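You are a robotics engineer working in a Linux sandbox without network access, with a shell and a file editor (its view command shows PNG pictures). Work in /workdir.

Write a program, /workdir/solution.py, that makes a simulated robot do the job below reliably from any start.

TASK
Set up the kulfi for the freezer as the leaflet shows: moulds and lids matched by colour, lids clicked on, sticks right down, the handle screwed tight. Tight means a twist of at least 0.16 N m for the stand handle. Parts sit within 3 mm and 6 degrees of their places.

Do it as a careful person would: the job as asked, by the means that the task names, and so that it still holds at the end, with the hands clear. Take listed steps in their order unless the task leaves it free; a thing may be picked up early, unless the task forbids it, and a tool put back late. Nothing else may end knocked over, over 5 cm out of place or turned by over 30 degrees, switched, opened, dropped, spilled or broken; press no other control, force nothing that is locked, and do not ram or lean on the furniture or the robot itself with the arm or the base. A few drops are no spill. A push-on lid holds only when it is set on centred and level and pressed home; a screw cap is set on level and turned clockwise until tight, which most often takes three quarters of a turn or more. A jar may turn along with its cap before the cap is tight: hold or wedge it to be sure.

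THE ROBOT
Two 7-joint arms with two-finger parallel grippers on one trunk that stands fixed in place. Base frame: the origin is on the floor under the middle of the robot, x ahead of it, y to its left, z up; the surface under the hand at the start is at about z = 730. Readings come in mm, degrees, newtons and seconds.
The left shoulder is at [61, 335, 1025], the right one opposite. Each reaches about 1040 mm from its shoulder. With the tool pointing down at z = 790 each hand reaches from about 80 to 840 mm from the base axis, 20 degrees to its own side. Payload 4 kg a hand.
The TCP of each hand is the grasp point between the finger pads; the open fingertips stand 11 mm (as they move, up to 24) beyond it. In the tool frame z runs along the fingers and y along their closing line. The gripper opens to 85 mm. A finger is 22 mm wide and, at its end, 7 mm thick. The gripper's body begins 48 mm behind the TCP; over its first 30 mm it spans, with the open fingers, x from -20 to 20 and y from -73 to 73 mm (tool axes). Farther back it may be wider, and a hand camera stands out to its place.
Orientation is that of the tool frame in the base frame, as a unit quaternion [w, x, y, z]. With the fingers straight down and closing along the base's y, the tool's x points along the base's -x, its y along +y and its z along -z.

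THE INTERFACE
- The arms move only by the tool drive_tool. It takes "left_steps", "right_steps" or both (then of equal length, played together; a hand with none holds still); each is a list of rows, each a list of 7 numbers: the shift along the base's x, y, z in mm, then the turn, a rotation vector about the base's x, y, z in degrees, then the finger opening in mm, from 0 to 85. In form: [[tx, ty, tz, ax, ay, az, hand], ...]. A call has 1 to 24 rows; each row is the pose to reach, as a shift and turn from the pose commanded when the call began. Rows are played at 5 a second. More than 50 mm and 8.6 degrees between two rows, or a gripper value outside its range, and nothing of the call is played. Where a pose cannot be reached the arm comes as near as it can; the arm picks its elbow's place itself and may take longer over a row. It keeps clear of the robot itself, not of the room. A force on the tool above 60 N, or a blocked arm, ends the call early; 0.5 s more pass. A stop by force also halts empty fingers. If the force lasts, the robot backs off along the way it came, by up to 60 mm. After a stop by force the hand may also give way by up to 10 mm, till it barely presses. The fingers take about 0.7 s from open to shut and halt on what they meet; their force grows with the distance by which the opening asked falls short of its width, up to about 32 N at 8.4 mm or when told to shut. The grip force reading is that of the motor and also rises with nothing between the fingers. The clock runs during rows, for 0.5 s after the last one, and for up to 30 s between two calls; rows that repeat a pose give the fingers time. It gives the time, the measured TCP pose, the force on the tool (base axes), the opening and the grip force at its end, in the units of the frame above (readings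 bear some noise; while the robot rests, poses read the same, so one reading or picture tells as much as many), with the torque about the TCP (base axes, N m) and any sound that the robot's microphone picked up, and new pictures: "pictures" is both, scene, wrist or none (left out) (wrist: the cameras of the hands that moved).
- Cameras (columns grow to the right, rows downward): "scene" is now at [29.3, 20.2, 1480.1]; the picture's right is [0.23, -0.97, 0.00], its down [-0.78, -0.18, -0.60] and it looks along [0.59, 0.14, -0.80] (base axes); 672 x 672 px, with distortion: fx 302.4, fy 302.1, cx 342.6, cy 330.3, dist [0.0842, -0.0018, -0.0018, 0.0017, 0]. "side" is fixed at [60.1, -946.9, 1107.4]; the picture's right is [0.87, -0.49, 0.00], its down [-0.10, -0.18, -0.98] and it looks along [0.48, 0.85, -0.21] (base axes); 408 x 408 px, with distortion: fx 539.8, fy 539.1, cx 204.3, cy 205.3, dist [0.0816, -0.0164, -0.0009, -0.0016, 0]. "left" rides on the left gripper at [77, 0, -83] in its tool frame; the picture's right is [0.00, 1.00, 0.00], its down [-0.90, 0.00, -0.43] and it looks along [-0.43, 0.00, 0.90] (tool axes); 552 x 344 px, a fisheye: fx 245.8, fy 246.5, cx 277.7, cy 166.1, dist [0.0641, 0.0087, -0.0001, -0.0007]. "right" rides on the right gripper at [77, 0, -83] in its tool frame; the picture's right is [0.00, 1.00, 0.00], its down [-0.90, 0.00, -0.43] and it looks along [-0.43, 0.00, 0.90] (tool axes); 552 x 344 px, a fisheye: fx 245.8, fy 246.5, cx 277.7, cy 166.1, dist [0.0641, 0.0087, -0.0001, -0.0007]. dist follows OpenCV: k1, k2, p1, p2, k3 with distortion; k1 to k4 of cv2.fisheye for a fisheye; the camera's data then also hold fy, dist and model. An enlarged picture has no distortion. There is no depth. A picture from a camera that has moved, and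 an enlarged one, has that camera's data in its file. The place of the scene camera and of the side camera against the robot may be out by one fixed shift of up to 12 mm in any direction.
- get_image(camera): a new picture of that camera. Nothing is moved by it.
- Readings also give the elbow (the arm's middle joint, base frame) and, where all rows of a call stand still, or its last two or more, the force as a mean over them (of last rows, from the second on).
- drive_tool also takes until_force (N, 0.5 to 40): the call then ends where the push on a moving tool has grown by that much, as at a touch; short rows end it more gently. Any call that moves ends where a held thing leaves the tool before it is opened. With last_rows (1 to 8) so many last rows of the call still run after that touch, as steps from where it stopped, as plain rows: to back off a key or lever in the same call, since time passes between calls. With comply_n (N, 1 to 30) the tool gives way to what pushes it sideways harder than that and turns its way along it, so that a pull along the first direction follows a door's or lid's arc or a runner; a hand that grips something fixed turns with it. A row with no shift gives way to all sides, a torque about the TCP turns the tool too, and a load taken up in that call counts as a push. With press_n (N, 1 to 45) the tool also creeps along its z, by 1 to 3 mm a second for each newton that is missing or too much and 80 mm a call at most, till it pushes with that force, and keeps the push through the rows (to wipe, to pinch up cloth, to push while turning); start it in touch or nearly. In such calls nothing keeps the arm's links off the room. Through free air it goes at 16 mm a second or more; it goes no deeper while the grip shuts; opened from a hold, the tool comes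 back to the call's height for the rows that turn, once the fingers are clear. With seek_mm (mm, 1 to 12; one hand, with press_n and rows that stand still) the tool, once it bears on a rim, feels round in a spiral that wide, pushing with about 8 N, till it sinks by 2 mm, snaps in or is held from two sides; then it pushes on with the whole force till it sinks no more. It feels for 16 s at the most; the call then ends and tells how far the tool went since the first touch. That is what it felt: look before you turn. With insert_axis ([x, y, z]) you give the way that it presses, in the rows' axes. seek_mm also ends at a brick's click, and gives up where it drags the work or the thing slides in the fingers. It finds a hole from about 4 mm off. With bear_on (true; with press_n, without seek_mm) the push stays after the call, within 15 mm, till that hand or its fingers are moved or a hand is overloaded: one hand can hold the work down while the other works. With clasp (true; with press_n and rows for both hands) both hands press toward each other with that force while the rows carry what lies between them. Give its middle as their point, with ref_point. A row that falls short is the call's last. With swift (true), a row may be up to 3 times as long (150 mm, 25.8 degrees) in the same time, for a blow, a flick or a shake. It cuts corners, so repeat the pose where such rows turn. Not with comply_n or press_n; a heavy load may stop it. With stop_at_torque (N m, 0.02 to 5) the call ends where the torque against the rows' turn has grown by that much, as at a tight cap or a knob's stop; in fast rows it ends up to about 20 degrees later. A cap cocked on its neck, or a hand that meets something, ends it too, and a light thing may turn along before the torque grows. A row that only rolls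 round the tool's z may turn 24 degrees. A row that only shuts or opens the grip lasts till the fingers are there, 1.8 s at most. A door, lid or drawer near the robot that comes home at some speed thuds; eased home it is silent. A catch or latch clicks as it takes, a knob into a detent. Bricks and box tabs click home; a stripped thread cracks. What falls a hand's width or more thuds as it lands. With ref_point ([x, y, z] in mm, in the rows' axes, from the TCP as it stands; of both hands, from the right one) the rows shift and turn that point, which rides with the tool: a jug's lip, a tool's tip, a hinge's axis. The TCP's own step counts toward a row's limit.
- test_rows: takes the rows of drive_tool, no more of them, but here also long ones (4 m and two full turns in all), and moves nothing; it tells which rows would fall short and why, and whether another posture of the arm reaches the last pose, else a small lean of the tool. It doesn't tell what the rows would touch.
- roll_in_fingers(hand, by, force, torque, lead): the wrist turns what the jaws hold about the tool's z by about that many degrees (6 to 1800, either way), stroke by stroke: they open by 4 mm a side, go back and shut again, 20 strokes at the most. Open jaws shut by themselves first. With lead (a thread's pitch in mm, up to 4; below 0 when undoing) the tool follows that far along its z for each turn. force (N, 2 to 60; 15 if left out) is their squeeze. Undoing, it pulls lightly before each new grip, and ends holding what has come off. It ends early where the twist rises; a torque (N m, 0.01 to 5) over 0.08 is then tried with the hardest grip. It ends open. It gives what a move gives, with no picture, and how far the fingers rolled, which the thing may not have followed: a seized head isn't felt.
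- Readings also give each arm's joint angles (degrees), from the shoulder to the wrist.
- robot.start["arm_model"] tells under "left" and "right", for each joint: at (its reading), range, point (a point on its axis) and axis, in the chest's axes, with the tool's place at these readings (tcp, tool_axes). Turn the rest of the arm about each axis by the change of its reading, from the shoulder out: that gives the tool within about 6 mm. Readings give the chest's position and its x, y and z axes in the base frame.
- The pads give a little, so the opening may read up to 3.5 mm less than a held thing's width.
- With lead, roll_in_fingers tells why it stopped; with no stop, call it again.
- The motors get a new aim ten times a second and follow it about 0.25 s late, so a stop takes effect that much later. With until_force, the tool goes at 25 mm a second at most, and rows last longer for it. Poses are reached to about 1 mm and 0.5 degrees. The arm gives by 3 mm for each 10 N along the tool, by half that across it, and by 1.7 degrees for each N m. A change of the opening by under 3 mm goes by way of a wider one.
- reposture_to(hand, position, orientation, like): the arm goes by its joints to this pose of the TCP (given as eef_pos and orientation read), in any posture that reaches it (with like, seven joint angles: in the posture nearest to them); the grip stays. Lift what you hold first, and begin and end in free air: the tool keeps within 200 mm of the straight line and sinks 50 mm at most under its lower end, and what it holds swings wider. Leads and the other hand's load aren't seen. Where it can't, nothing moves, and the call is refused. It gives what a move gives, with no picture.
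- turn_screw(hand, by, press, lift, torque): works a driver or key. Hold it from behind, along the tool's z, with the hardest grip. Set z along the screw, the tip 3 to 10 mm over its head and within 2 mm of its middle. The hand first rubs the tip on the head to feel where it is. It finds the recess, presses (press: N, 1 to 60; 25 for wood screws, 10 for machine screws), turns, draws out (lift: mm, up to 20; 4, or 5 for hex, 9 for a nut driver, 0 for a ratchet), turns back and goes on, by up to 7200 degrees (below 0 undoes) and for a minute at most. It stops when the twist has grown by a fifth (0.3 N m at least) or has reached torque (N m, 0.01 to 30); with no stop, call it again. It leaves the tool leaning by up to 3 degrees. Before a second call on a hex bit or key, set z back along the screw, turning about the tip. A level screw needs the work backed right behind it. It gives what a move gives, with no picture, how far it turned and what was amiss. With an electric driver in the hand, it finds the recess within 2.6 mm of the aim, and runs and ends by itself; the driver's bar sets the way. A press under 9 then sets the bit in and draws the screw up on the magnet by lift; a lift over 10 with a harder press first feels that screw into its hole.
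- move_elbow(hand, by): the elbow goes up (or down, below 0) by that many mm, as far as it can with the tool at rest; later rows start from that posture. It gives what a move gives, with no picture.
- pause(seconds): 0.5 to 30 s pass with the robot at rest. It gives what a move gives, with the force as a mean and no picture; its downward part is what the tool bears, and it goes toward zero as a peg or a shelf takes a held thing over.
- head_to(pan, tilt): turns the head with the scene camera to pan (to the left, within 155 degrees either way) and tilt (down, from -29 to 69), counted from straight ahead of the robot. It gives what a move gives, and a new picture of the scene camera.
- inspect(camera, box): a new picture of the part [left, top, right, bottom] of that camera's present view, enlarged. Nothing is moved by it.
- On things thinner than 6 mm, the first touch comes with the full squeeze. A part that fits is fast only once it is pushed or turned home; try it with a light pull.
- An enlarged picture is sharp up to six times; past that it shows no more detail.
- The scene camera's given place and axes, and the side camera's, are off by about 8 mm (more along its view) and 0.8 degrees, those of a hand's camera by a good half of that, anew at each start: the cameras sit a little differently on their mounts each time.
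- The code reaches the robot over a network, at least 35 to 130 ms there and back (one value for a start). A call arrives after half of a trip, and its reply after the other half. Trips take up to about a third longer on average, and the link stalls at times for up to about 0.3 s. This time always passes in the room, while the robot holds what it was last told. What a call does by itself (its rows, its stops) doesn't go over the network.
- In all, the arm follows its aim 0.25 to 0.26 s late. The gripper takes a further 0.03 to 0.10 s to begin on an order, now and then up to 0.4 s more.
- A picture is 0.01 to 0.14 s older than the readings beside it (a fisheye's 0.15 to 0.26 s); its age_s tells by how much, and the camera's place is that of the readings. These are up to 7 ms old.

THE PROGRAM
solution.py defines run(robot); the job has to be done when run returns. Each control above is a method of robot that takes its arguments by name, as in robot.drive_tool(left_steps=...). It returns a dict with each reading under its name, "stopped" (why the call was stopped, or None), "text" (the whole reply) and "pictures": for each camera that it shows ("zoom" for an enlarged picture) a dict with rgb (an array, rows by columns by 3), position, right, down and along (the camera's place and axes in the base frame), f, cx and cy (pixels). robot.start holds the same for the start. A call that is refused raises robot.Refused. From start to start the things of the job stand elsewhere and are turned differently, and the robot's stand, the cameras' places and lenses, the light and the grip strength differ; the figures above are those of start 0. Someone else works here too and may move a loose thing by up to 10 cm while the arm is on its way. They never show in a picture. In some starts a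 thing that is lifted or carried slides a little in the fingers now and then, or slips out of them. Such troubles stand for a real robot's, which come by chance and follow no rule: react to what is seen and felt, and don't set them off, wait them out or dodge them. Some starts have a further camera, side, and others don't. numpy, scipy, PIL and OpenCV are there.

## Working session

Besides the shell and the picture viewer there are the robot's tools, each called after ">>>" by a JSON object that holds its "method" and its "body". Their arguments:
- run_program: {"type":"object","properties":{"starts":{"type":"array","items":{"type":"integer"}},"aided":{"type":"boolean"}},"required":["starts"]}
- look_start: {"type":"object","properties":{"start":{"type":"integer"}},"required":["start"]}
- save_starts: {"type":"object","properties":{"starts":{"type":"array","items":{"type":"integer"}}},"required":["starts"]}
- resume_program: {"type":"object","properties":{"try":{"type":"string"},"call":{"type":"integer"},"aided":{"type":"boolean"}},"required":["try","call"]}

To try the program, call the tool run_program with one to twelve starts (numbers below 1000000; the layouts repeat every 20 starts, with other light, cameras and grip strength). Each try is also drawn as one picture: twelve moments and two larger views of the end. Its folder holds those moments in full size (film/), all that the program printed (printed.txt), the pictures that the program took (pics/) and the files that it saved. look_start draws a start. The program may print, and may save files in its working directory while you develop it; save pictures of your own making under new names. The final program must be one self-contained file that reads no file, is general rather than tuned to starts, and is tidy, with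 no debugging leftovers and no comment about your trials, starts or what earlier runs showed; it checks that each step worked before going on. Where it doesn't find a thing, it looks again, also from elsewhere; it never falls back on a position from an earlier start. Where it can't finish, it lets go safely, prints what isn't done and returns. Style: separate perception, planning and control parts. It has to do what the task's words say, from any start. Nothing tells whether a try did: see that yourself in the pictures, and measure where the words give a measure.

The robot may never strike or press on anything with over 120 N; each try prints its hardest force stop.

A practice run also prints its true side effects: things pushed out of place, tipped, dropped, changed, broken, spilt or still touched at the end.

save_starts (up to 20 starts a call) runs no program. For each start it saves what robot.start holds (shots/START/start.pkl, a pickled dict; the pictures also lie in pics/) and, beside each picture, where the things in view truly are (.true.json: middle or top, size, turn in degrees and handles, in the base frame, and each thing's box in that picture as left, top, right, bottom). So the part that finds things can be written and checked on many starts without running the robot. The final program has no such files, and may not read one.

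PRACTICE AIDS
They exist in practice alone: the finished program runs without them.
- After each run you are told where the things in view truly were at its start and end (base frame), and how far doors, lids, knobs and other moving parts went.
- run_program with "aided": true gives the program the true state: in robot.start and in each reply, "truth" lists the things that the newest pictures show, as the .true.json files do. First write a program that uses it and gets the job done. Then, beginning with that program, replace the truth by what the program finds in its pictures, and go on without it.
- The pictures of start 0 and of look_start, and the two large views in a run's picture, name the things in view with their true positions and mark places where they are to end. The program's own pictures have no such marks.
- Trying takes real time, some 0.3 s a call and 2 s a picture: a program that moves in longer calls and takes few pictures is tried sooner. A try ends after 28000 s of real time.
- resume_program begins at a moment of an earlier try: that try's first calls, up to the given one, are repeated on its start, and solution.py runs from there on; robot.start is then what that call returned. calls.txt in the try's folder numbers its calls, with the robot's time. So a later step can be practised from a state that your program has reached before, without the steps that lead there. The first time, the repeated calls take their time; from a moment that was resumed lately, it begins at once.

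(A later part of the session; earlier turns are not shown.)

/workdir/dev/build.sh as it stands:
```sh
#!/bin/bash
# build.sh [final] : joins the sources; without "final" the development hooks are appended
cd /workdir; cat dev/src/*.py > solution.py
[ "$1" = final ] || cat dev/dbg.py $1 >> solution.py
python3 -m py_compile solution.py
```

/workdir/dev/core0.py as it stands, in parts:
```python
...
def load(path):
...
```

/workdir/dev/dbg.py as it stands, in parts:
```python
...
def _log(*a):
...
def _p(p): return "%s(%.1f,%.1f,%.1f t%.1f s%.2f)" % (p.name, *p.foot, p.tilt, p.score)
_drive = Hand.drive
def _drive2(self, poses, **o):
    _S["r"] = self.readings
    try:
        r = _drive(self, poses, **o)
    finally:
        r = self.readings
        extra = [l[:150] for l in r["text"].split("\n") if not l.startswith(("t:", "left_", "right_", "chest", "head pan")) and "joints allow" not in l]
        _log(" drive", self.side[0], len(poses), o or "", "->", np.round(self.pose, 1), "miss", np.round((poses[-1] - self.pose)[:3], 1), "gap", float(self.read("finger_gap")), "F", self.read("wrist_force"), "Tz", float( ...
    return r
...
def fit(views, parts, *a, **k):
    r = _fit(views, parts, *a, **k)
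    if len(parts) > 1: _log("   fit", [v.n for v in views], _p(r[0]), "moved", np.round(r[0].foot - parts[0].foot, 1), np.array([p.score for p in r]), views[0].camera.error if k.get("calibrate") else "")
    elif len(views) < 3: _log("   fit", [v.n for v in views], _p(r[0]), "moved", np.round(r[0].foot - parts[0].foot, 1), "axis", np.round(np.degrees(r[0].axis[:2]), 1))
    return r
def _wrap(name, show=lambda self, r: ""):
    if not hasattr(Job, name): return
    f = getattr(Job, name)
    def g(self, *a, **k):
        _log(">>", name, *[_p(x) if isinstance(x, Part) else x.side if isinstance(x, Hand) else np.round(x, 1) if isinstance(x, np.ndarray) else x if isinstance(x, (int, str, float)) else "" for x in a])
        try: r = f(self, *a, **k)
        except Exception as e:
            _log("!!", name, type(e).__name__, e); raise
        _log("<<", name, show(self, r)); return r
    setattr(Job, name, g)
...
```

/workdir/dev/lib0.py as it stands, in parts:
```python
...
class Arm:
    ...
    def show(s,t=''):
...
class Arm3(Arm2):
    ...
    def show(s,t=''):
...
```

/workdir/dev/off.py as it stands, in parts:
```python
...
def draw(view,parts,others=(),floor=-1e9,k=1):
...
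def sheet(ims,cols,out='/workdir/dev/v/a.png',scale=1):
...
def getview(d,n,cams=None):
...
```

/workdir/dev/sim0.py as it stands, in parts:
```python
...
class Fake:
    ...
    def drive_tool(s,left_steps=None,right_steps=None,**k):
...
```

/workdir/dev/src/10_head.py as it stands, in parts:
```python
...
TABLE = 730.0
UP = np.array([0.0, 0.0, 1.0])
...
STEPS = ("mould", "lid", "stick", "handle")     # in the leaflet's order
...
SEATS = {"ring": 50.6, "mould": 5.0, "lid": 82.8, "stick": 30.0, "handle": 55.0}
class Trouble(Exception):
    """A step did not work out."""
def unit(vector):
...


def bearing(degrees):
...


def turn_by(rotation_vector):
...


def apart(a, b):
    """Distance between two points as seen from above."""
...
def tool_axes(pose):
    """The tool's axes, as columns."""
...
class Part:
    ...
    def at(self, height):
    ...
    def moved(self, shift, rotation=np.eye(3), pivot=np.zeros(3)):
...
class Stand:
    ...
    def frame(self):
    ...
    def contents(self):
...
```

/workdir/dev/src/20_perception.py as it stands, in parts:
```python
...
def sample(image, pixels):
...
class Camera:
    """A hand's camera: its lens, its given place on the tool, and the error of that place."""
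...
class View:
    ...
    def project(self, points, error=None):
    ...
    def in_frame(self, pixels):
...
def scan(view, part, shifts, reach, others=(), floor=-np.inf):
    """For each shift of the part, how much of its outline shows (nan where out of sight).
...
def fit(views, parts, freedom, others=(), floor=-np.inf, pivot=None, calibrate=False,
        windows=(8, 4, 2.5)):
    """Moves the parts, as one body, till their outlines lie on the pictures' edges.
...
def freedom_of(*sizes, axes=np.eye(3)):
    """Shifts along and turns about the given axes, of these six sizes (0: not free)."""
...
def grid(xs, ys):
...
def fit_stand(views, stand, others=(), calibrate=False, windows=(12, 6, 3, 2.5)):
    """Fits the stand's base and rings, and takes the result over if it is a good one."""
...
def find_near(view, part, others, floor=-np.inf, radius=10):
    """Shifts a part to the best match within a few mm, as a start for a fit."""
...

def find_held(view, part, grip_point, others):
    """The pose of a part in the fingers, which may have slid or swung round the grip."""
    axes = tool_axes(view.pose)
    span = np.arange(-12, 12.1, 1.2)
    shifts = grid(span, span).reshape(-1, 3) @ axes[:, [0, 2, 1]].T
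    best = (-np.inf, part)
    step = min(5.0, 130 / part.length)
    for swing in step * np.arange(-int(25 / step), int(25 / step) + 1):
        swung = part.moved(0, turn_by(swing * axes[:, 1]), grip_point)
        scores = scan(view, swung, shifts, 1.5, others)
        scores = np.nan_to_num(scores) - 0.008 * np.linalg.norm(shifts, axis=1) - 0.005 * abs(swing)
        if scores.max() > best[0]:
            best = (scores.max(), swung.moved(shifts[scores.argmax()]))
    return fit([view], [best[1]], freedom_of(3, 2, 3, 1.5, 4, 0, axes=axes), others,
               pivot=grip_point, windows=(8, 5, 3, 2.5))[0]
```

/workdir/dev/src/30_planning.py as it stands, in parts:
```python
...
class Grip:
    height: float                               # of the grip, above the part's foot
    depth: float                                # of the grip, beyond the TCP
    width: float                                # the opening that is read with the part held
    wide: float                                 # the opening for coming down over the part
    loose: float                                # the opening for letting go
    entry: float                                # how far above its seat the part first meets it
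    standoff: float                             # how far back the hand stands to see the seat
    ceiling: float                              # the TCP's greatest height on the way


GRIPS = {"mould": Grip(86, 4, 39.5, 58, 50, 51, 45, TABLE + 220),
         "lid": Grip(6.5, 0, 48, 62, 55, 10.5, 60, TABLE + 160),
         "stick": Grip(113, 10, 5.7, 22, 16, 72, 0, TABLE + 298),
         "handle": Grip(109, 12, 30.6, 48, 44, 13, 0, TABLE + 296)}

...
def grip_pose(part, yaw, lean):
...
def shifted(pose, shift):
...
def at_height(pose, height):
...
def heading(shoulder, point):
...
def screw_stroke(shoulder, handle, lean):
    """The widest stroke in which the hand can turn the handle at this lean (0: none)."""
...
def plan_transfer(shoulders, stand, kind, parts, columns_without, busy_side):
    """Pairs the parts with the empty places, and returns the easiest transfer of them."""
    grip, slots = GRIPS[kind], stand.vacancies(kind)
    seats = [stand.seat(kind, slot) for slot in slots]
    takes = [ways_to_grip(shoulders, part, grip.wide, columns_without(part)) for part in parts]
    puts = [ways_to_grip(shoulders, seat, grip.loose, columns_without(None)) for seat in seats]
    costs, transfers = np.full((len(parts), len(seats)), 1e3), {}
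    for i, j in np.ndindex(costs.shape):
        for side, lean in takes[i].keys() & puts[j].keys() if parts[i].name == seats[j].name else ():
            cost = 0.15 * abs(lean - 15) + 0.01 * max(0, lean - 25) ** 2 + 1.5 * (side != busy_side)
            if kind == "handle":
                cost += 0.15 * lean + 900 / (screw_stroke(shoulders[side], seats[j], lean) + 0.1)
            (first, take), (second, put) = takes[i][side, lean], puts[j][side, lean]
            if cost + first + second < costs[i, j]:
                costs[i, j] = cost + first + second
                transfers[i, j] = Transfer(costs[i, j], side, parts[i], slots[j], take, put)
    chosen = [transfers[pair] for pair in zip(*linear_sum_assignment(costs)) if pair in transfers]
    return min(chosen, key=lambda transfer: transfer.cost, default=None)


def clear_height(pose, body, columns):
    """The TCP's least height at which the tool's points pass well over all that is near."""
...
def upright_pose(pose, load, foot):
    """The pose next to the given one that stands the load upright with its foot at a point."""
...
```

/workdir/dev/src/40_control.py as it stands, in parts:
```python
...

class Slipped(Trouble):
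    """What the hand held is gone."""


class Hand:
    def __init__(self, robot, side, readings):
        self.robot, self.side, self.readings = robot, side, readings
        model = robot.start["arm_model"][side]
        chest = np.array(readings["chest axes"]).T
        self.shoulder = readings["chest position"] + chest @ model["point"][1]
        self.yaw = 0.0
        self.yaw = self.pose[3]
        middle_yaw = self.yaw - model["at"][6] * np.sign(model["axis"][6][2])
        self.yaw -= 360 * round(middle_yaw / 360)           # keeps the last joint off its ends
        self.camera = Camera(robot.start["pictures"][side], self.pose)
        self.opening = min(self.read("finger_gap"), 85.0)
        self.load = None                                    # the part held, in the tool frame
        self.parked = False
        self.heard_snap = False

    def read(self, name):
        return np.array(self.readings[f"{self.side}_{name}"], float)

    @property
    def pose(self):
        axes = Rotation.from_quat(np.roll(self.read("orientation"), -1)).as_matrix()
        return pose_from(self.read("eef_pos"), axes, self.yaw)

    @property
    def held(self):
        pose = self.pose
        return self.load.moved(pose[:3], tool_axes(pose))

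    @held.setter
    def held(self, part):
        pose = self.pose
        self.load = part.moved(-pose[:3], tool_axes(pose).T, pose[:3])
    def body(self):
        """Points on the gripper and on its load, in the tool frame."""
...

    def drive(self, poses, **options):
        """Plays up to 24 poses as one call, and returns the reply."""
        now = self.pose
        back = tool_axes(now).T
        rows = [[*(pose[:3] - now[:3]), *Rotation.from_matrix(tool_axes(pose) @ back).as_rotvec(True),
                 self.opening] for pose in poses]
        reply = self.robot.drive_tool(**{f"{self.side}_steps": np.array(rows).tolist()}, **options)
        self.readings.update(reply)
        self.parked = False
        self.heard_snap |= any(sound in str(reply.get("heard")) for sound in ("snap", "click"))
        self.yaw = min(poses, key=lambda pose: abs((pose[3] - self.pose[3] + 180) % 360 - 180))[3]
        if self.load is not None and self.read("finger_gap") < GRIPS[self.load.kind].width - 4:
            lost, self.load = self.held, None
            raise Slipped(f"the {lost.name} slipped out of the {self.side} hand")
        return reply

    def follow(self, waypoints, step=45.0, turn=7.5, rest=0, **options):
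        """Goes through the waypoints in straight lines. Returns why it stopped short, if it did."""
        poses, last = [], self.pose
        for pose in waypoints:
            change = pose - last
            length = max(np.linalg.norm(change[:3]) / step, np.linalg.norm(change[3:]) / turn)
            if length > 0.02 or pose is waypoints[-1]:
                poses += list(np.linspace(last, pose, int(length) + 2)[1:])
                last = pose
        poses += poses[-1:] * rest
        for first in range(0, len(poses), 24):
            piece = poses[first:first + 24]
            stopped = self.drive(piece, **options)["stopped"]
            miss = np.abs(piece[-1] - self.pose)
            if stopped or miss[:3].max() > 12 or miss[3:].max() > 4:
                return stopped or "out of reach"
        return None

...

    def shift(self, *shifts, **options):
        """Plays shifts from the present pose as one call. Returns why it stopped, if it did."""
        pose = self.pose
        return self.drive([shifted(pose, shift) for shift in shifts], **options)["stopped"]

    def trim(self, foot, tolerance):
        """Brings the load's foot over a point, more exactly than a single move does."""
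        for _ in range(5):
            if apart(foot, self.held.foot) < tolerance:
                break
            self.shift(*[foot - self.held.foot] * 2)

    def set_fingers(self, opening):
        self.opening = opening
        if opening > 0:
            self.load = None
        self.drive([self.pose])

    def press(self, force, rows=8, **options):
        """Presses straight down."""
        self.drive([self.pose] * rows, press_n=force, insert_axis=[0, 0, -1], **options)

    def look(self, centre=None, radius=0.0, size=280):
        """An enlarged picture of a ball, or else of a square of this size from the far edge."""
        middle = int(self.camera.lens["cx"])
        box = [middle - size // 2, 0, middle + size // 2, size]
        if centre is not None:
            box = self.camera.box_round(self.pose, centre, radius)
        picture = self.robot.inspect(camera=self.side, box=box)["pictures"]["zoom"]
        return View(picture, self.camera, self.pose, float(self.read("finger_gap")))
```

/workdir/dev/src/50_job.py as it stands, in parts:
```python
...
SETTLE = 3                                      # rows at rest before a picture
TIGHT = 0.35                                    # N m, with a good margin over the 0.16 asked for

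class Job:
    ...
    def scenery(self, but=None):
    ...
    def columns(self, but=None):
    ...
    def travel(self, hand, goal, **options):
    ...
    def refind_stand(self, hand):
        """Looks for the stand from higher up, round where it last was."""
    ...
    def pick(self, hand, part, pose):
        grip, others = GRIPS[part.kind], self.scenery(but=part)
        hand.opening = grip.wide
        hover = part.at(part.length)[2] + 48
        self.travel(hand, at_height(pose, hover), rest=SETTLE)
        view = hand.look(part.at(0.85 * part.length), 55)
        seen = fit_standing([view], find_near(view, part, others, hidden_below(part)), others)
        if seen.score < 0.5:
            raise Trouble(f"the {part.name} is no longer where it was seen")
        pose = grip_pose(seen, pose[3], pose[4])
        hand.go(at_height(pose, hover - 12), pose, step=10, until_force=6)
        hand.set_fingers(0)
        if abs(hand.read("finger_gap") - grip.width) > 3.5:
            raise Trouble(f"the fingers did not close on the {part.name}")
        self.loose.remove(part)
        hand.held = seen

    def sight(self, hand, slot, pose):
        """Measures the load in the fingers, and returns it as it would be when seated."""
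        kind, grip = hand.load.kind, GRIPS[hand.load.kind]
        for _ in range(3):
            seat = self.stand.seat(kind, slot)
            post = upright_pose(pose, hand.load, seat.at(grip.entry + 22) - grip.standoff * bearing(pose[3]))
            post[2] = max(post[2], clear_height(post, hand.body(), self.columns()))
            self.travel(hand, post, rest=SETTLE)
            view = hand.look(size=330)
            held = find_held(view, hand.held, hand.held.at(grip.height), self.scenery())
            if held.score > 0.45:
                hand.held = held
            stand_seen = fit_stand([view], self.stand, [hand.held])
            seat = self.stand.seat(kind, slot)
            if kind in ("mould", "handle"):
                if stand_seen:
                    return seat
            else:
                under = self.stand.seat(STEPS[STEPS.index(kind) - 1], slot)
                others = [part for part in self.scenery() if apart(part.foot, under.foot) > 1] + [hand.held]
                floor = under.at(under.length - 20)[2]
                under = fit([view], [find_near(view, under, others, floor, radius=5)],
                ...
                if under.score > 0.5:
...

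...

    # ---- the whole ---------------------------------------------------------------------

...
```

```bash
cd /workdir/dev; python3 - <<'EOF'
p='src/20_perception.py'; s=open(p).read()
a=s.index('def find_held')
s=s[:a]+'''def squared_up(part, pose, height):
    """The part as the pads leave it when they close on it at this height: midway between them."""
    across, pivot = tool_axes(pose)[:, 1], part.at(height)
    rotation = turn_by(np.degrees(part.axis @ across) * unit(np.cross(across, part.axis)))
    return part.moved(across * (across @ (pose[:3] - pivot)), rotation, pivot)


def find_held(view, part, grip_point, others):
    """The pose of a part in the fingers. It counts as slid only if that fits clearly better."""
    axes = tool_axes(view.pose)

    def settle(guess):
        return fit([view], [guess], freedom_of(2, 1, 2, 1, 1.5, 0, axes=axes), others,
                   pivot=grip_point, windows=(7, 4, 2.5))[0]

    best = settle(part)
    if best.score > 0.85:
        return best
    span = np.arange(-12, 12.1, 1.2)
    shifts = grid(span, span).reshape(-1, 3) @ axes[:, [0, 2, 1]].T
    guesses, step = [], min(5.0, 200 / part.length)
    for swing in step * np.arange(-int(25 / step), int(25 / step) + 1):
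        swung = part.moved(0, turn_by(swing * axes[:, 1]), grip_point)
        scores = np.nan_to_num(scan(view, swung, shifts, 1.5, others))
        scores -= 0.005 * (np.linalg.norm(shifts, axis=1) + abs(swing))
        guesses.append(replace(swung.moved(shifts[scores.argmax()]), score=scores.max()))
    guesses.sort(key=lambda guess: -guess.score)
    slid = max(map(settle, guesses[:5]), key=lambda guess: guess.score)
    return slid if slid.score > best.score + 0.1 else best


def find_tip(view, stick, grip_point):
    """The pose of a held stick, from where its rounded end stands out against what is behind."""
    axes = tool_axes(view.pose)
    guesses = [stick.moved(0, turn_by(swing * axes[:, 1] + skew * axes[:, 0]), grip_point)
               for swing in np.arange(-18, 18.1, 0.2) for skew in np.arange(-1, 1.1, 0.2)]
    ends = np.array([guess.at(2.5) for guess in guesses])
    ahead = unit(np.cross(axes[:, 1], ends - view.eye))[:, None]
    angles = np.radians([-90, -90, -90, -50, -25, 0, 25, 50, 90, 90, 90])[:, None]
    back = np.array([7, 4, 1, 0, 0, 0, 0, 0, 1, 4, 7])[:, None]
    outward = np.cos(angles) * ahead + np.sin(angles) * axes[:, 1]
    inside, outside = (view.project(ends[:, None] - back * ahead + radius * outward)
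                       for radius in (2.0, 4.2))
    colours, beyond = (np.log(sample(view.rgb, pixels) + 12) for pixels in (inside, outside))
    contrast = np.linalg.norm(colours - beyond, axis=2)
    unevenness = np.linalg.norm(colours - np.median(colours, 1, keepdims=True), axis=2)
    evidence = np.tanh(contrast / 0.35) - np.tanh(unevenness / 0.5)
    scores = np.min([evidence[:, group].mean(1) for group in (np.s_[:3], np.s_[3:8], np.s_[8:])], 0)
    red, green, blue = np.median(colours, 1).T
    scores *= view.in_frame(outside).all(1) & (red > green + 0.05) & (green > blue + 0.1) & (green > 3.9)
    ranks = scores - 0.004 * np.linalg.norm(ends - stick.at(2.5), axis=1)
    best = ranks.argmax()
    near = (np.linalg.norm(ends - ends[best], axis=1) < 1.5) & (scores >= scores[best] - 0.1)
    middle = np.linalg.norm(ends - ends[near].mean(0), axis=1).argmin()
    return replace(guesses[middle], score=float(scores[best]))

'''
open(p,'w').write(s)
EOF
cat > t5.py <<'EOF'
exec(open('off.py').read())
ims=[]; rng=np.random.default_rng(0)
for d in ('022_start16','022_start9'):
  for n in range(30,70):
    try: v=getview(d,n)
    except Exception: continue
    if v.load and v.load.kind=='stick' and v.picture['f']<400:
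        ax=tool_axes(v.pose); g=v.pose[:3]+10*ax[:,2]
        if n in(40,41,42,43,44,45,50) and '16' in d:
            pr=Part('stick','straw',g-113*UP).moved(0,turn_by(-(v.pose[4]-20 if n!=50 else 18)*ax[:,1]),g)
        else: pr=v.load
        pr=squared_up(pr,v.pose,113); g=pr.at(113)
        t=time.time(); r=find_tip(v,pr,g); t=time.time()-t
        r2=[find_tip(v,pr.moved(0,turn_by(a*ax[:,1]),g),g) for a in (-9,9)]
        print(d,n,'%.2f'%r.score,(r.foot-pr.foot)@ax,[round(float(np.linalg.norm(q.foot-r.foot)),1) for q in r2],'%.2f'%t)
        c=v.project(r.foot).astype(int); im=draw(v,[r],k=2)
        x0,y0=276-50,max(c[1]-45,0)
        a=im[2*y0:2*y0+260,2*x0:2*x0+200].copy()
        cv2.putText(a,f'{d[9:]}.{n} l{v.pose[4]:.0f}',(3,12),0,.45,(255,255,255)); ims.append(a)
sheet(ims,7)
EOF
python3 t5.py
```

```text
022_start16 39 0.66 [1.86 0.37 0.65] [0.0, 0.0] 0.05
022_start16 40 0.44 [13.34  1.04 21.36] [43.9, 0.4] 0.05
022_start16 41 0.66 [17.99  0.67 26.27] [53.5, 0.4] 0.06
022_start16 42 0.34 [ -3.08   0.19 -19.06] [0.2, 63.4] 0.06
022_start16 43 0.42 [ 9.95  1.08 15.14] [42.7, 0.1] 0.05
022_start16 44 0.70 [14.67  0.93 19.99] [48.9, 0.1] 0.05
022_start16 45 0.17 [ -3.33   0.06 -21.8 ] [0.4, 61.9] 0.05
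022_start16 47 0.64 [ 0.38 -0.76  0.1 ] [0.3, 0.0] 0.05
022_start16 49 0.48 [-0.   -1.14 -0.01] [0.0, 0.4] 0.05
022_start16 50 0.00 [-0.  0. -0.] [17.7, 50.8] 0.05
022_start16 52 0.42 [-0.76 -1.52 -0.22] [15.0, 0.0] 0.05
022_start16 53 0.46 [-6.13 -0.38 -1.49] [0.0, 0.0] 0.05
022_start16 55 0.51 [ 0.76 -1.14  0.21] [0.0, 0.0] 0.05
022_start16 57 0.58 [ 7.71 -1.16  1.64] [0.0, 0.0] 0.05
022_start9 38 0.56 [-1.51 -0.38 -0.47] [0.0, 0.4] 0.05
022_start9 40 0.61 [-1.88 -0.75 -0.61] [0.0, 0.0] 0.05
022_start9 42 0.67 [-1.5  -0.38 -0.48] [0.0, 0.0] 0.05
022_start9 44 0.74 [-0.38 -0.38 -0.12] [0.4, 0.6] 0.05
022_start9 46 0.53 [-1.12 -0.75 -0.37] [13.0, 0.0] 0.05
022_start9 48 0.57 [-0.75 -0.38 -0.24] [0.0, 0.0] 0.05Traceback (most recent call last):
  File "/workdir/dev/t5.py", line 20, in <module>
    sheet(ims,7)
    ~~~~~^^^^^^^
  File "<string>", line 26, in sheet
    return _nx.concatenate(arrs, 1, dtype=dtype, casting=casting)
           ~~~~~~~~~~~~~~~^^^^^^^^^^^^^^^^^^^^^^^^^^^^^^^^^^^^^^^
ValueError: all the input array dimensions except for the concatenation axis must match exactly, but along dimension 0, the array at index 0 has size 260 and the array at index 3 has size 182
```

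View /workdir/dev/v/a.png

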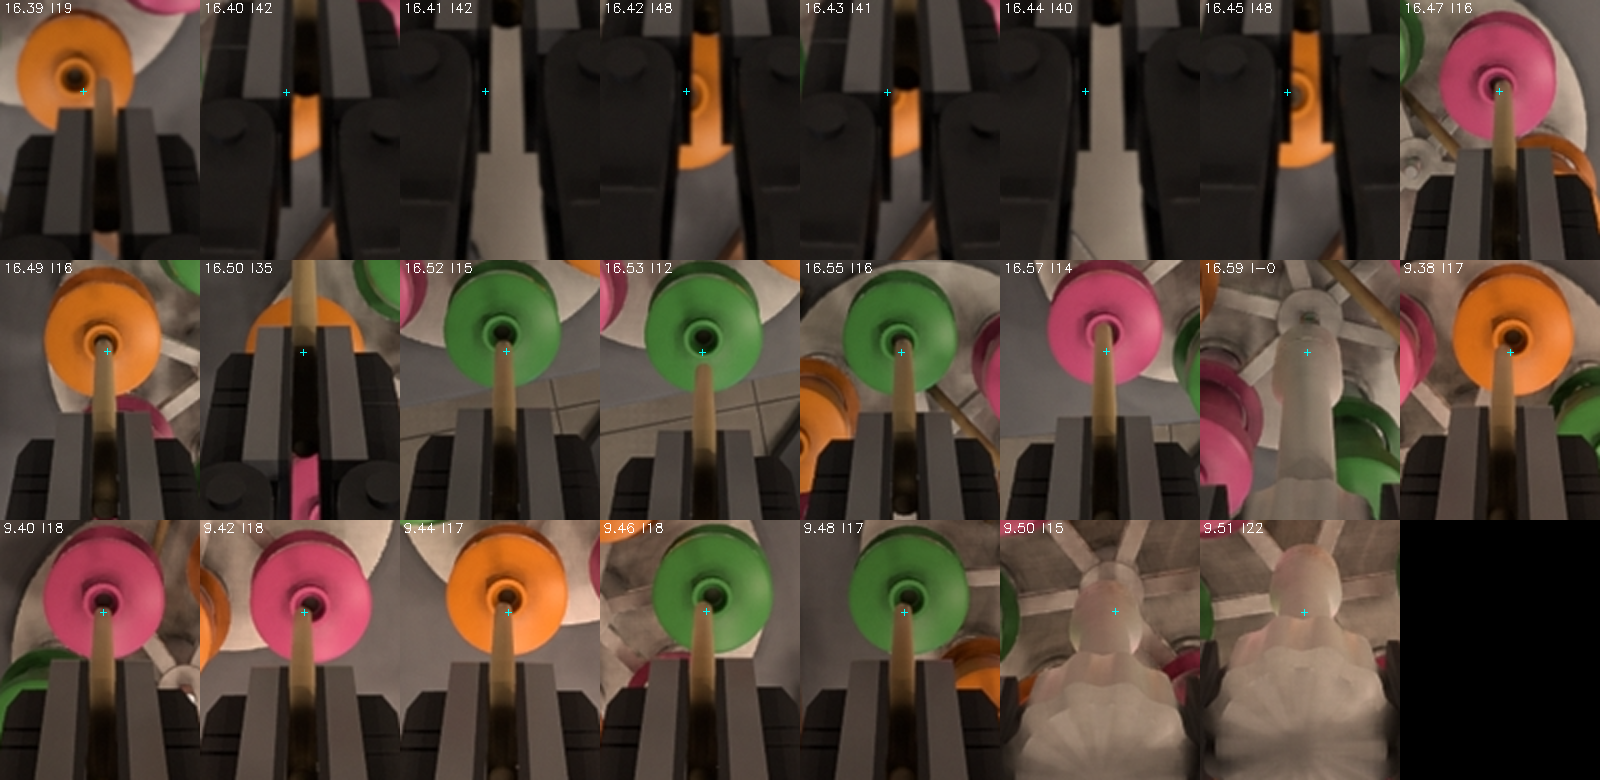

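```bash
cd /workdir/dev; sed -i "s/x0,y0=276-50,max(c\[1\]-45,0)/x0,y0=276-50,min(max(c[1]-45,0),420)/; s/v.load.kind=='stick' and v.picture/v.load.kind=='stick' and v.pose[4]<25 and v.picture/" t5.py; python3 t5.py >/dev/null
```

```text
(no output)
```

View /workdir/dev/v/a.png

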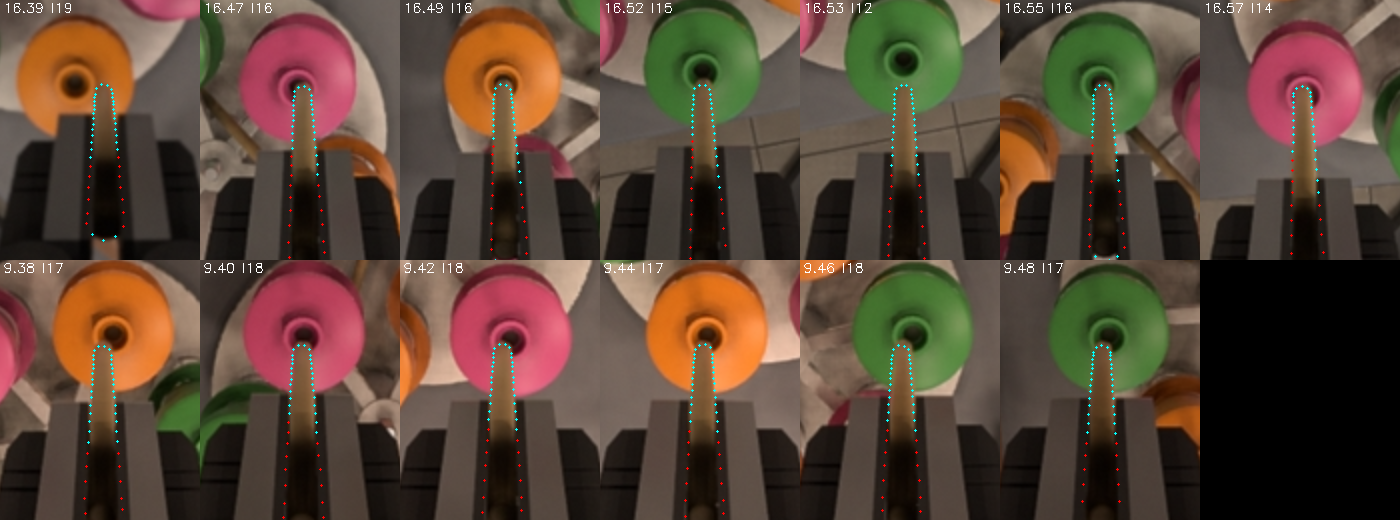

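```bash
cd /workdir/dev; python3 - <<'EOF'
p='src/20_perception.py'; s=open(p).read()
s=s.replace("[-90, -90, -90, -50, -25, 0, 25, 50, 90, 90, 90]","[-90, -90, -90, -55, -20, 0, 20, 55, 90, 90, 90]")
s=s.replace("(np.s_[:3], np.s_[3:8], np.s_[8:])","(np.s_[:4], np.s_[4:7], np.s_[7:])")
open(p,'w').write(s)

p='src/30_planning.py'; s=open(p).read()
s=s.replace('"stick": Grip(113, 10, 5.7, 22, 16, 72, 0, TABLE + 298)','"stick": Grip(113, 10, 5.7, 22, 16, 72, 11, TABLE + 298)')
s=s.replace('"handle": Grip(109, 12, 30.6, 48, 44, 13, 0, TABLE + 296)','"handle": Grip(109, 12, 30.6, 48, 44, 13, 125, TABLE + 296)')
s=s.replace('''            cost = 0.15 * abs(lean - 15) + 0.01 * max(0, lean - 25) ** 2 + 1.5 * (side != busy_side)
            if kind == "handle":
                cost += 0.15 * lean + 900''','''            cost = 0.15 * abs(lean - grip.lean) + 0.01 * max(0, lean - grip.lean - 10) ** 2
            cost += 1.5 * (side != busy_side)
            if kind == "handle":
                cost += 900''')
s=s.replace('''    ceiling: float                              # the TCP's greatest height on the way
''','''    ceiling: float                              # the TCP's greatest height on the way
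    lean: float                                 # the lean that is liked best
''')
s=s.replace("TABLE + 220)","TABLE + 220, 15)").replace("TABLE + 160)","TABLE + 160, 15)").replace("TABLE + 298)","TABLE + 298, 10)").replace("TABLE + 296)","TABLE + 296, 5)")
open(p,'w').write(s)

p='src/40_control.py'; s=open(p).read()
s=s.replace('''        self.camera = Camera(''','''        self.aim = self.pose                                # the pose that the arm was last told
        self.camera = Camera(''')
a=s.index('    def drive'); b=s.index('    def follow')
s=s[:a]+'''    def drive(self, poses, **options):
        """Plays up to 24 poses as one call. Returns why it stopped, if it did."""
        back = tool_axes(self.aim).T
        rows = [[*(pose - self.aim)[:3], *Rotation.from_matrix(tool_axes(pose) @ back).as_rotvec(True),
                 self.opening] for pose in poses]
        reply = self.robot.drive_tool(**{f"{self.side}_steps": np.array(rows).tolist()}, **options)
        self.readings.update(reply)
        self.parked = False
        self.heard_snap |= any(sound in str(reply.get("heard")) for sound in ("snap", "click"))
        self.yaw = min(poses, key=lambda pose: abs((pose[3] - self.pose[3] + 180) % 360 - 180))[3]
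        miss = self.pose - poses[-1]
        if "press_n" in options:
            self.aim = np.r_[poses[-1][:2], self.pose[2] - GIVE * self.push, self.pose[3:]]
        elif reply["stopped"] or np.abs(miss).max() > 12:
            self.aim = self.pose
        else:
            self.aim = poses[-1] + 0.3 * miss * np.any(np.array(rows)[:, :6])
        if self.load is not None and self.read("finger_gap") < GRIPS[self.load.kind].width - 4:
            lost, self.load = self.held, None
            raise Slipped(f"the {lost.name} slipped out of the {self.side} hand")
        return reply["stopped"]

'''+s[b:]
s=s.replace("poses, last = [], self.pose","poses, last = [], self.aim")
s=s.replace('''stopped = self.drive(piece, **options)["stopped"]''','''stopped = self.drive(piece, **options)''')
a=s.index('    def shift'); b=s.index('    def look')
s=s[:a]+'''    def trim(self, foot, tolerance):
        """Brings the load's foot over a point, more exactly than a single move does."""
        for _ in range(4):
            if apart(foot, self.held.foot) < tolerance:
                break
            self.drive([shifted(self.aim, 0.7 * (foot - self.held.foot))] * 2)

    def set_fingers(self, opening):
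        self.opening = opening
        if opening > 0:
            self.load = None
        self.drive([self.aim])

    def press(self, force, poses=None, **options):
        """Presses straight down, in place or while it goes through the poses."""
        return self.drive(poses or [self.aim] * 8, press_n=force, insert_axis=[0, 0, -1], **options)

'''+s[b:]
s=s.replace('''    @property
    def held(self):''','''    @property
    def push(self):
        return float(self.read("wrist_force")[2])

    @property
    def held(self):''')
s=s.replace('''class Slipped(Trouble):''','''GIVE = 0.6                                      # mm that the arm yields to a push of 1 N


class Slipped(Trouble):''')
open(p,'w').write(s)

p='src/50_job.py'; s=open(p).read()
s=s.replace('''        hand.held = seen

''','''        hand.held = squared_up(seen, hand.pose, grip.height)

''')
a=s.index('    def sight'); b=s.index('    # ---- the whole')
s=s[:a]+'''    def measure_load(self, hand, view):
        """Measures how the load sits in the fingers. Returns how far its foot was off."""
        before = hand.held
        grip_point = before.at(GRIPS[before.kind].height)
        if before.kind == "stick":
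            held = find_tip(view, before, grip_point)
        else:
            held = find_held(view, before, grip_point, self.scenery())
        if held.score > (0.3 if before.kind == "stick" else 0.5):
            hand.held = held
        return float(np.linalg.norm(hand.held.foot - before.foot))

    def measure_seat(self, hand, view, slot):
        """The load as it would be when seated, or None if its place does not show."""
        kind = hand.load.kind
        if kind in ("mould", "handle"):
            return self.stand.seat(kind, slot) if fit_stand([view], self.stand, [hand.held]) else None
        under = self.stand.seat(STEPS[STEPS.index(kind) - 1], slot)
        others = [part for part in self.scenery() if apart(part.foot, under.foot) > 1] + [hand.held]
        floor = under.at(under.length - 20)[2]
        under = fit([view], [find_near(view, under, others, floor, radius=6)],
                    freedom_of(3, 3, 0.5, 0, 0, 0), others, floor, windows=(8, 5, 3, 2.5))[0]
        if under.score < 0.45:
            return None
        return Part(kind, hand.load.colour, np.r_[under.foot[:2], TABLE + SEATS[kind]])

    def sight(self, hand, slot, pose):
        """Stops short of the seat to measure both it and the load. Returns the load as seated."""
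        kind, grip = hand.load.kind, GRIPS[hand.load.kind]
        for _ in range(5):
            seat = self.stand.seat(kind, slot)
            post = upright_pose(pose, hand.load, seat.at(grip.entry + 22) - grip.standoff * bearing(pose[3]))
            post[2] = max(post[2], clear_height(post, hand.body(), self.columns()))
            self.travel(hand, post, rest=SETTLE)
            view = hand.look(size=330)
            if kind in ("lid", "stick"):
                fit_stand([view], self.stand, [hand.held])
            if kind == "stick":
                view = hand.look(hand.held.foot, 48)
            off = self.measure_load(hand, view)
            seat = self.measure_seat(hand, view, slot)
            if seat is None:
                self.refind_stand(hand)
            elif off < 4:
                return seat
        raise Trouble(f"the place for the {hand.load.name} cannot be made out")

    def insert(self, hand, seat, pose, feel):
        """Lowers the load into its seat. Returns whether it got right down."""
        grip = GRIPS[seat.kind]
        entry = seat.at(grip.entry + 4)
        self.travel(hand, upright_pose(pose, hand.load, entry), step=20, rest=1)
        hand.trim(entry, 1.2 if seat.kind == "mould" else 0.7)
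        hand.heard_snap = False

        def proud():
            return hand.held.foot[2] - seat.foot[2]

        def lower():
            bottom = shifted(hand.aim, -(proud() + 9) * UP)
            return hand.follow([bottom], step=2.5 if grip.entry < 20 else 4.5, until_force=4)

        touched = lower()
        if seat.kind == "lid":
            if not hand.heard_snap:
                hand.press(15, **({"seek_mm": 3} if feel else {}))
            if not hand.heard_snap and proud() < 7:
                hand.press(21)
            return hand.heard_snap or abs(proud()) < 1.0
        allowed = 8 if seat.kind == "handle" else 4
        if feel and allowed < proud() < grip.entry + 3:
            hand.press(9, seek_mm=4)
            touched = lower()
        return bool(touched) and proud() < allowed

    def put_in(self, hand, slot, pose):
        kind = hand.load.kind
        for attempt in range(4):
            seat = self.sight(hand, slot, pose)
            if self.insert(hand, seat, pose, feel=attempt > 1):
                break
        else:
            raise Trouble(f"the {seat.name} does not go into its place")
        if kind == "handle":
            self.screw(hand)
            self.stand.has_handle = True
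        else:
            self.stand.slots[slot].append(kind)
        hand.set_fingers(GRIPS[kind].loose)
        hand.drive([shifted(hand.pose, rise * UP) for rise in (10, 35)])

    # ---- the handle --------------------------------------------------------------------

    def screw(self, hand):
        """Turns the handle, which is held on the stud, clockwise in strokes till it is tight.

        The hand presses down while it turns, which keeps the stand from turning along.
        """
        grip, handle = GRIPS["handle"], self.stand.seat("handle", None)
        lean, level = hand.pose[4], hand.pose[2]
        ahead, stroke = heading(hand.shoulder, handle.foot), screw_stroke(hand.shoulder, handle, lean)
        first, last = ahead + stroke / 2, ahead - stroke / 2
        turned = 0.0
        while turned < 2700:
            start = hand.pose[3]
            stopped = hand.press(HOLD_DOWN, self.round_knob(hand, last, 8), stop_at_torque=0.22)
            turned += start - hand.pose[3]
            if stopped and self.tighten(hand, last - 25):
                return
            if hand.pose[3] < last + 15:
                hand.set_fingers(grip.loose)
                goal = at_height(grip_pose(handle, first, lean), level - turned / 360 * PITCH)
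                yaws = np.linspace(hand.pose[3], first, 14)[1:]
                hand.drive([at_height(grip_pose(handle, yaw, lean), goal[2]) for yaw in yaws] + [goal],
                           swift=True)
                hand.set_fingers(0)
                hand.held = handle.moved((hand.pose - grip_pose(handle, first, lean)) [:3] * UP)
        raise Trouble("the handle does not come tight")

    def round_knob(self, hand, yaw, step):
        """Poses that take the hand round the handle's axis to this yaw."""
        start, axis = hand.aim, hand.held.at(GRIPS["handle"].height)
        count = min(24, int(np.ceil(abs(yaw - start[3]) / step)))
        return [np.r_[axis + turn_by(turn * UP) @ (start[:3] - axis), start[3] + turn, start[4:]]
                for turn in np.linspace(0, yaw - start[3], count + 1)[1:]]

    def tighten(self, hand, limit):
        """Turns on in small steps. Returns whether the twist got to TIGHT."""
        for _ in range(12):
            if hand.pose[3] < limit:
                break
            hand.press(HOLD_DOWN, self.round_knob(hand, hand.aim[3] - 2.5, 3) * 4)
            if hand.read("wrist_torque")[2] > TIGHT:
                return True
        return False

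'''+s[b:]
s=s.replace('''TIGHT = 0.35 ''','''PITCH = 1.25                                    # of the handle's thread
HOLD_DOWN = 9.0                                 # the push on the handle while it is turned
TIGHT = 0.32 ''')
open(p,'w').write(s)

p='dbg.py'; s=open(p).read()
s=s.replace('''def _wrap(name''','''def _held(f):
    def g(view, part, *a):
        r = f(view, part, *a); ax = tool_axes(view.pose)
        _log("   HELD", view.n, _p(r), "foot off (tool)", np.round((r.foot - part.foot) @ ax, 1), "turn", np.round(np.degrees(np.cross(part.axis, r.axis)) @ ax, 1)); return r
    return g
find_held, find_tip = _held(find_held), _held(find_tip)
def _wrap(name''')
s=s.replace('''    elif len(views) < 3: _log''','''    elif len(views) < 3 and "windows" in k and k["windows"] != (7, 4, 2.5): _log''')
s=s.replace('''    _S["r"] = self.readings
    try:
        r = _drive(self, poses, **o)''','''    _S["r"] = self.readings
    try:
        out = _drive(self, poses, **o)''').replace('''*extra)
    return r''','''*extra)
    return out''')
open(p,'w').write(s)
EOF
./build.sh; python3 t5.py | cut -c1-100; cat > t6.py <<'EOF'
exec(open('off.py').read())
rng=np.random.default_rng(0)
for d in ('019_start1','019_start2','022_start16','022_start9'):
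  for n in range(10,70):
    try: v=getview(d,n)
    except Exception: continue
    if v.load and v.load.kind!='stick' and v.picture['f']<400 and (n%3==0 or v.load.kind=='handle'):
        ax=tool_axes(v.pose); H=GRIPS[v.load.kind].height
        pr=squared_up(v.load,v.pose,H); g=pr.at(H); oth=[*v.stand.frame(),*v.stand.contents(),*v.loose]
        t=time.time(); r=find_held(v,pr,g,oth); t=time.time()-t
        out=[]
        for k in range(3):
            sh=ax@[rng.uniform(-8,8),0,rng.uniform(-8,8)]; q=r.moved(sh,turn_by(rng.uniform(-12,12)*ax[:,1]),g)
            q=find_held(v,q,q.at(H),oth); out.append('%.1f/%.1f/%.2f'%(np.linalg.norm(q.foot-r.foot),np.degrees(np.linalg.norm(q.axis-r.axis)),q.score))
        print(d,n,r.name,'%.2f'%r.score,(r.foot-pr.foot)@ax,out,'%.1f'%t)
EOF
python3 t6.py
```

```text
022_start16 39 0.67 [1.86 0.37 0.65] [0.0, 0.4] 0.03
022_start16 47 0.64 [ 0.38 -0.76  0.1 ] [0.0, 0.0] 0.05
022_start16 49 0.53 [ 0.38 -1.14  0.1 ] [0.4, 0.0] 0.05
022_start16 52 0.40 [ 0.38 -1.14  0.1 ] [0.0, 0.8] 0.05
022_start16 53 0.50 [-6.13 -0.38 -1.49] [0.0, 0.0] 0.05
022_start16 55 0.53 [ 1.14 -1.14  0.31] [0.0, 0.5] 0.05
022_start16 57 0.60 [ 8.1  -1.16  1.71] [0.0, 0.0] 0.05
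022_start9 38 0.60 [-1.13 -0.38 -0.35] [0.0, 0.0] 0.05
022_start9 40 0.67 [-1.5  -0.75 -0.49] [0.0, 0.0] 0.03
022_start9 42 0.67 [-1.13 -0.38 -0.36] [0.0, 0.0] 0.03
022_start9 44 0.74 [-0.38 -0.38 -0.12] [0.0, 0.0] 0.03
022_start9 46 0.57 [-0.   -0.38 -0.  ] [0.0, 0.0] 0.03
022_start9 48 0.61 [-0.   -0.38 -0.  ] [0.0, 0.0] 0.05
019_start1 18 orange mould 0.98 [ 0.19 -0.99  0.01] ['0.7/0.3/0.98', '0.3/0.2/0.99', '0.1/0.1/0.98'] 0.1
019_start1 24 orange mould 1.00 [-0.8   1.49 -0.96] ['0.3/0.2/0.99', '0.1/0.1/0.99', '0.8/0.3/0.97'] 0.1
019_start1 42 pink lid 0.99 [ 0.74 -0.34  0.09] ['2.2/11.0/0.99', '0.2/2.8/1.00', '2.2/10.5/0.98'] 0.1
019_start2 18 pink mould 0.97 [-1.13  0.06  1.44] ['0.1/0.1/0.97', '0.1/0.0/0.97', '0.4/0.3/0.93'] 0.0
019_start2 24 orange mould 0.96 [ 0.06  0.81 -0.19] ['0.3/0.1/0.97', '0.0/0.0/0.95', '0.3/0.1/0.96'] 0.1
022_start16 18 orange mould 0.96 [-0.74 -0.75 -1.01] ['0.7/0.2/0.94', '0.0/0.0/0.97', '0.2/0.1/0.98'] 0.1
022_start16 24 green mould 0.95 [-0.39  0.76 -1.47] ['0.0/0.0/0.93', '0.1/0.0/0.93', '0.1/0.0/0.95'] 0.1
022_start16 30 pink lid 0.99 [ 0.26 -0.17 -0.21] ['0.8/2.6/0.98', '0.9/3.0/1.00', '0.8/3.7/1.00'] 0.0
022_start16 59 handle 0.75 [-2.52  1.34  1.17] ['6.8/0.4/0.50', '2.0/1.7/0.72', '4.1/3.7/0.63'] 0.7
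022_start9 18 orange mould 0.89 [ 0.78 -1.97 -0.81] ['0.2/0.2/0.86', '0.3/0.3/0.88', '0.2/0.1/0.86'] 0.1
022_start9 24 pink mould 0.94 [ 0.49 -1.1  -0.73] ['0.2/0.1/0.94', '0.1/0.0/0.96', '0.6/0.4/0.95'] 0.0
022_start9 30 orange lid 1.00 [ 0.36  0.22 -0.09] ['1.0/4.5/1.00', '1.1/4.0/1.00', '0.8/2.3/1.00'] 0.0
022_start9 36 pink lid 1.00 [ 0.06  0.27 -0.03] ['0.1/0.2/1.00', '1.4/3.9/1.00', '2.1/4.8/0.88'] 0.0
022_start9 50 handle 0.65 [-0.31  1.04  0.47] ['5.4/1.4/0.56', '1.4/0.4/0.74', '6.3/3.7/0.67'] 0.5
022_start9 51 handle 0.49 [-1.03  0.26  1.35] ['16.0/9.0/0.63', '5.6/3.3/0.58', '12.8/6.9/0.68'] 0.6
```

```bash
cd /workdir/dev; python3 - <<'EOF'
p='src/20_perception.py'; s=open(p).read()
s=s.replace('''        return fit([view], [guess], freedom_of(2, 1, 2, 1, 1.5, 0, axes=axes), others,
                   pivot=grip_point, windows=(7, 4, 2.5))[0]''','''        swing = 8 if part.kind == "lid" else 1.5
        return fit([view], [guess], freedom_of(2, 1, 2, 1, swing, 0, axes=axes), others,
                   pivot=grip_point, windows=(7, 4, 2.5, 2.5))[0]''')
open(p,'w').write(s)
EOF
sed -i 's/!= (7, 4, 2.5)/!= (7, 4, 2.5, 2.5)/' dbg.py; sed -i "s/(n%3==0 or v.load.kind=='handle')/v.load.kind=='lid'/" t6.py; python3 t6.py; ./build.sh
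```

```text
019_start1 26 orange lid 0.99 [-0.43  0.08  0.55] ['0.1/0.1/0.98', '0.1/0.3/0.99', '0.4/1.2/0.99'] 0.1
019_start1 34 green lid 0.94 [-0.18 -0.03  0.14] ['0.2/1.0/0.94', '0.9/2.4/0.92', '0.8/1.5/0.94'] 0.1
019_start1 42 pink lid 0.99 [ 0.65 -0.35  0.14] ['1.1/4.9/0.95', '0.4/0.6/1.00', '0.5/2.7/1.00'] 0.1
019_start2 26 pink lid 1.00 [ 0.34 -0.01 -0.  ] ['0.1/0.3/1.00', '0.1/0.5/1.00', '0.0/0.5/1.00'] 0.1
019_start2 34 green lid 0.98 [-0.1  -0.48  0.18] ['0.2/0.2/0.99', '0.1/0.3/0.99', '0.1/0.3/0.96'] 0.1
022_start16 26 orange lid 0.98 [-0.18  0.16 -0.14] ['0.5/1.2/0.98', '0.3/0.6/0.98', '0.6/1.9/0.99'] 0.1
022_start16 28 orange lid 0.93 [ 0.18 -0.35  0.61] ['0.2/1.2/0.94', '0.2/0.2/0.95', '0.1/0.9/0.94'] 0.1
022_start16 30 pink lid 1.00 [ 0.18 -0.19 -0.12] ['0.3/0.9/0.99', '0.6/1.6/1.00', '0.1/0.4/1.00'] 0.1
022_start16 32 green lid 0.99 [ 0.32 -0.14  0.34] ['0.5/1.5/1.00', '0.0/0.2/0.99', '0.1/0.7/1.00'] 0.1
022_start16 34 pink lid 1.00 [ 0.79 -0.47  0.29] ['0.0/0.3/1.00', '0.2/0.5/1.00', '0.6/1.5/0.99'] 0.1
022_start16 35 pink lid 0.71 [-8.35 -0.84  8.95] ['0.5/0.5/0.70', '1.2/0.8/0.70', '0.9/0.7/0.70'] 0.5
022_start16 37 green lid 1.00 [-0.84 -0.11  0.73] ['1.8/8.3/1.00', '0.6/0.2/1.00', '0.8/7.6/1.00'] 0.1
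022_start9 26 pink lid 0.99 [0.34 0.   0.05] ['0.3/0.8/0.99', '0.2/0.7/0.99', '0.2/0.6/0.99'] 0.1
022_start9 28 orange lid 0.94 [ 0.19 -0.17  0.14] ['0.2/0.5/0.95', '0.1/0.6/0.95', '0.2/0.3/0.95'] 0.1
022_start9 30 orange lid 1.00 [ 0.3   0.22 -0.02] ['0.3/0.5/0.99', '0.1/0.3/1.00', '0.0/0.2/1.00'] 0.1
022_start9 32 green lid 1.00 [ 0.66  0.08 -0.29] ['0.4/1.1/1.00', '0.5/1.4/1.00', '0.5/1.9/1.00'] 0.1
022_start9 34 green lid 1.00 [0.15 0.05 0.24] ['1.0/2.8/0.91', '0.3/0.7/0.99', '0.1/0.3/1.00'] 0.1
022_start9 36 pink lid 1.00 [-0.03  0.27  0.08] ['0.2/0.4/1.00', '0.5/0.8/0.99', '0.2/0.2/1.00'] 0.1
```

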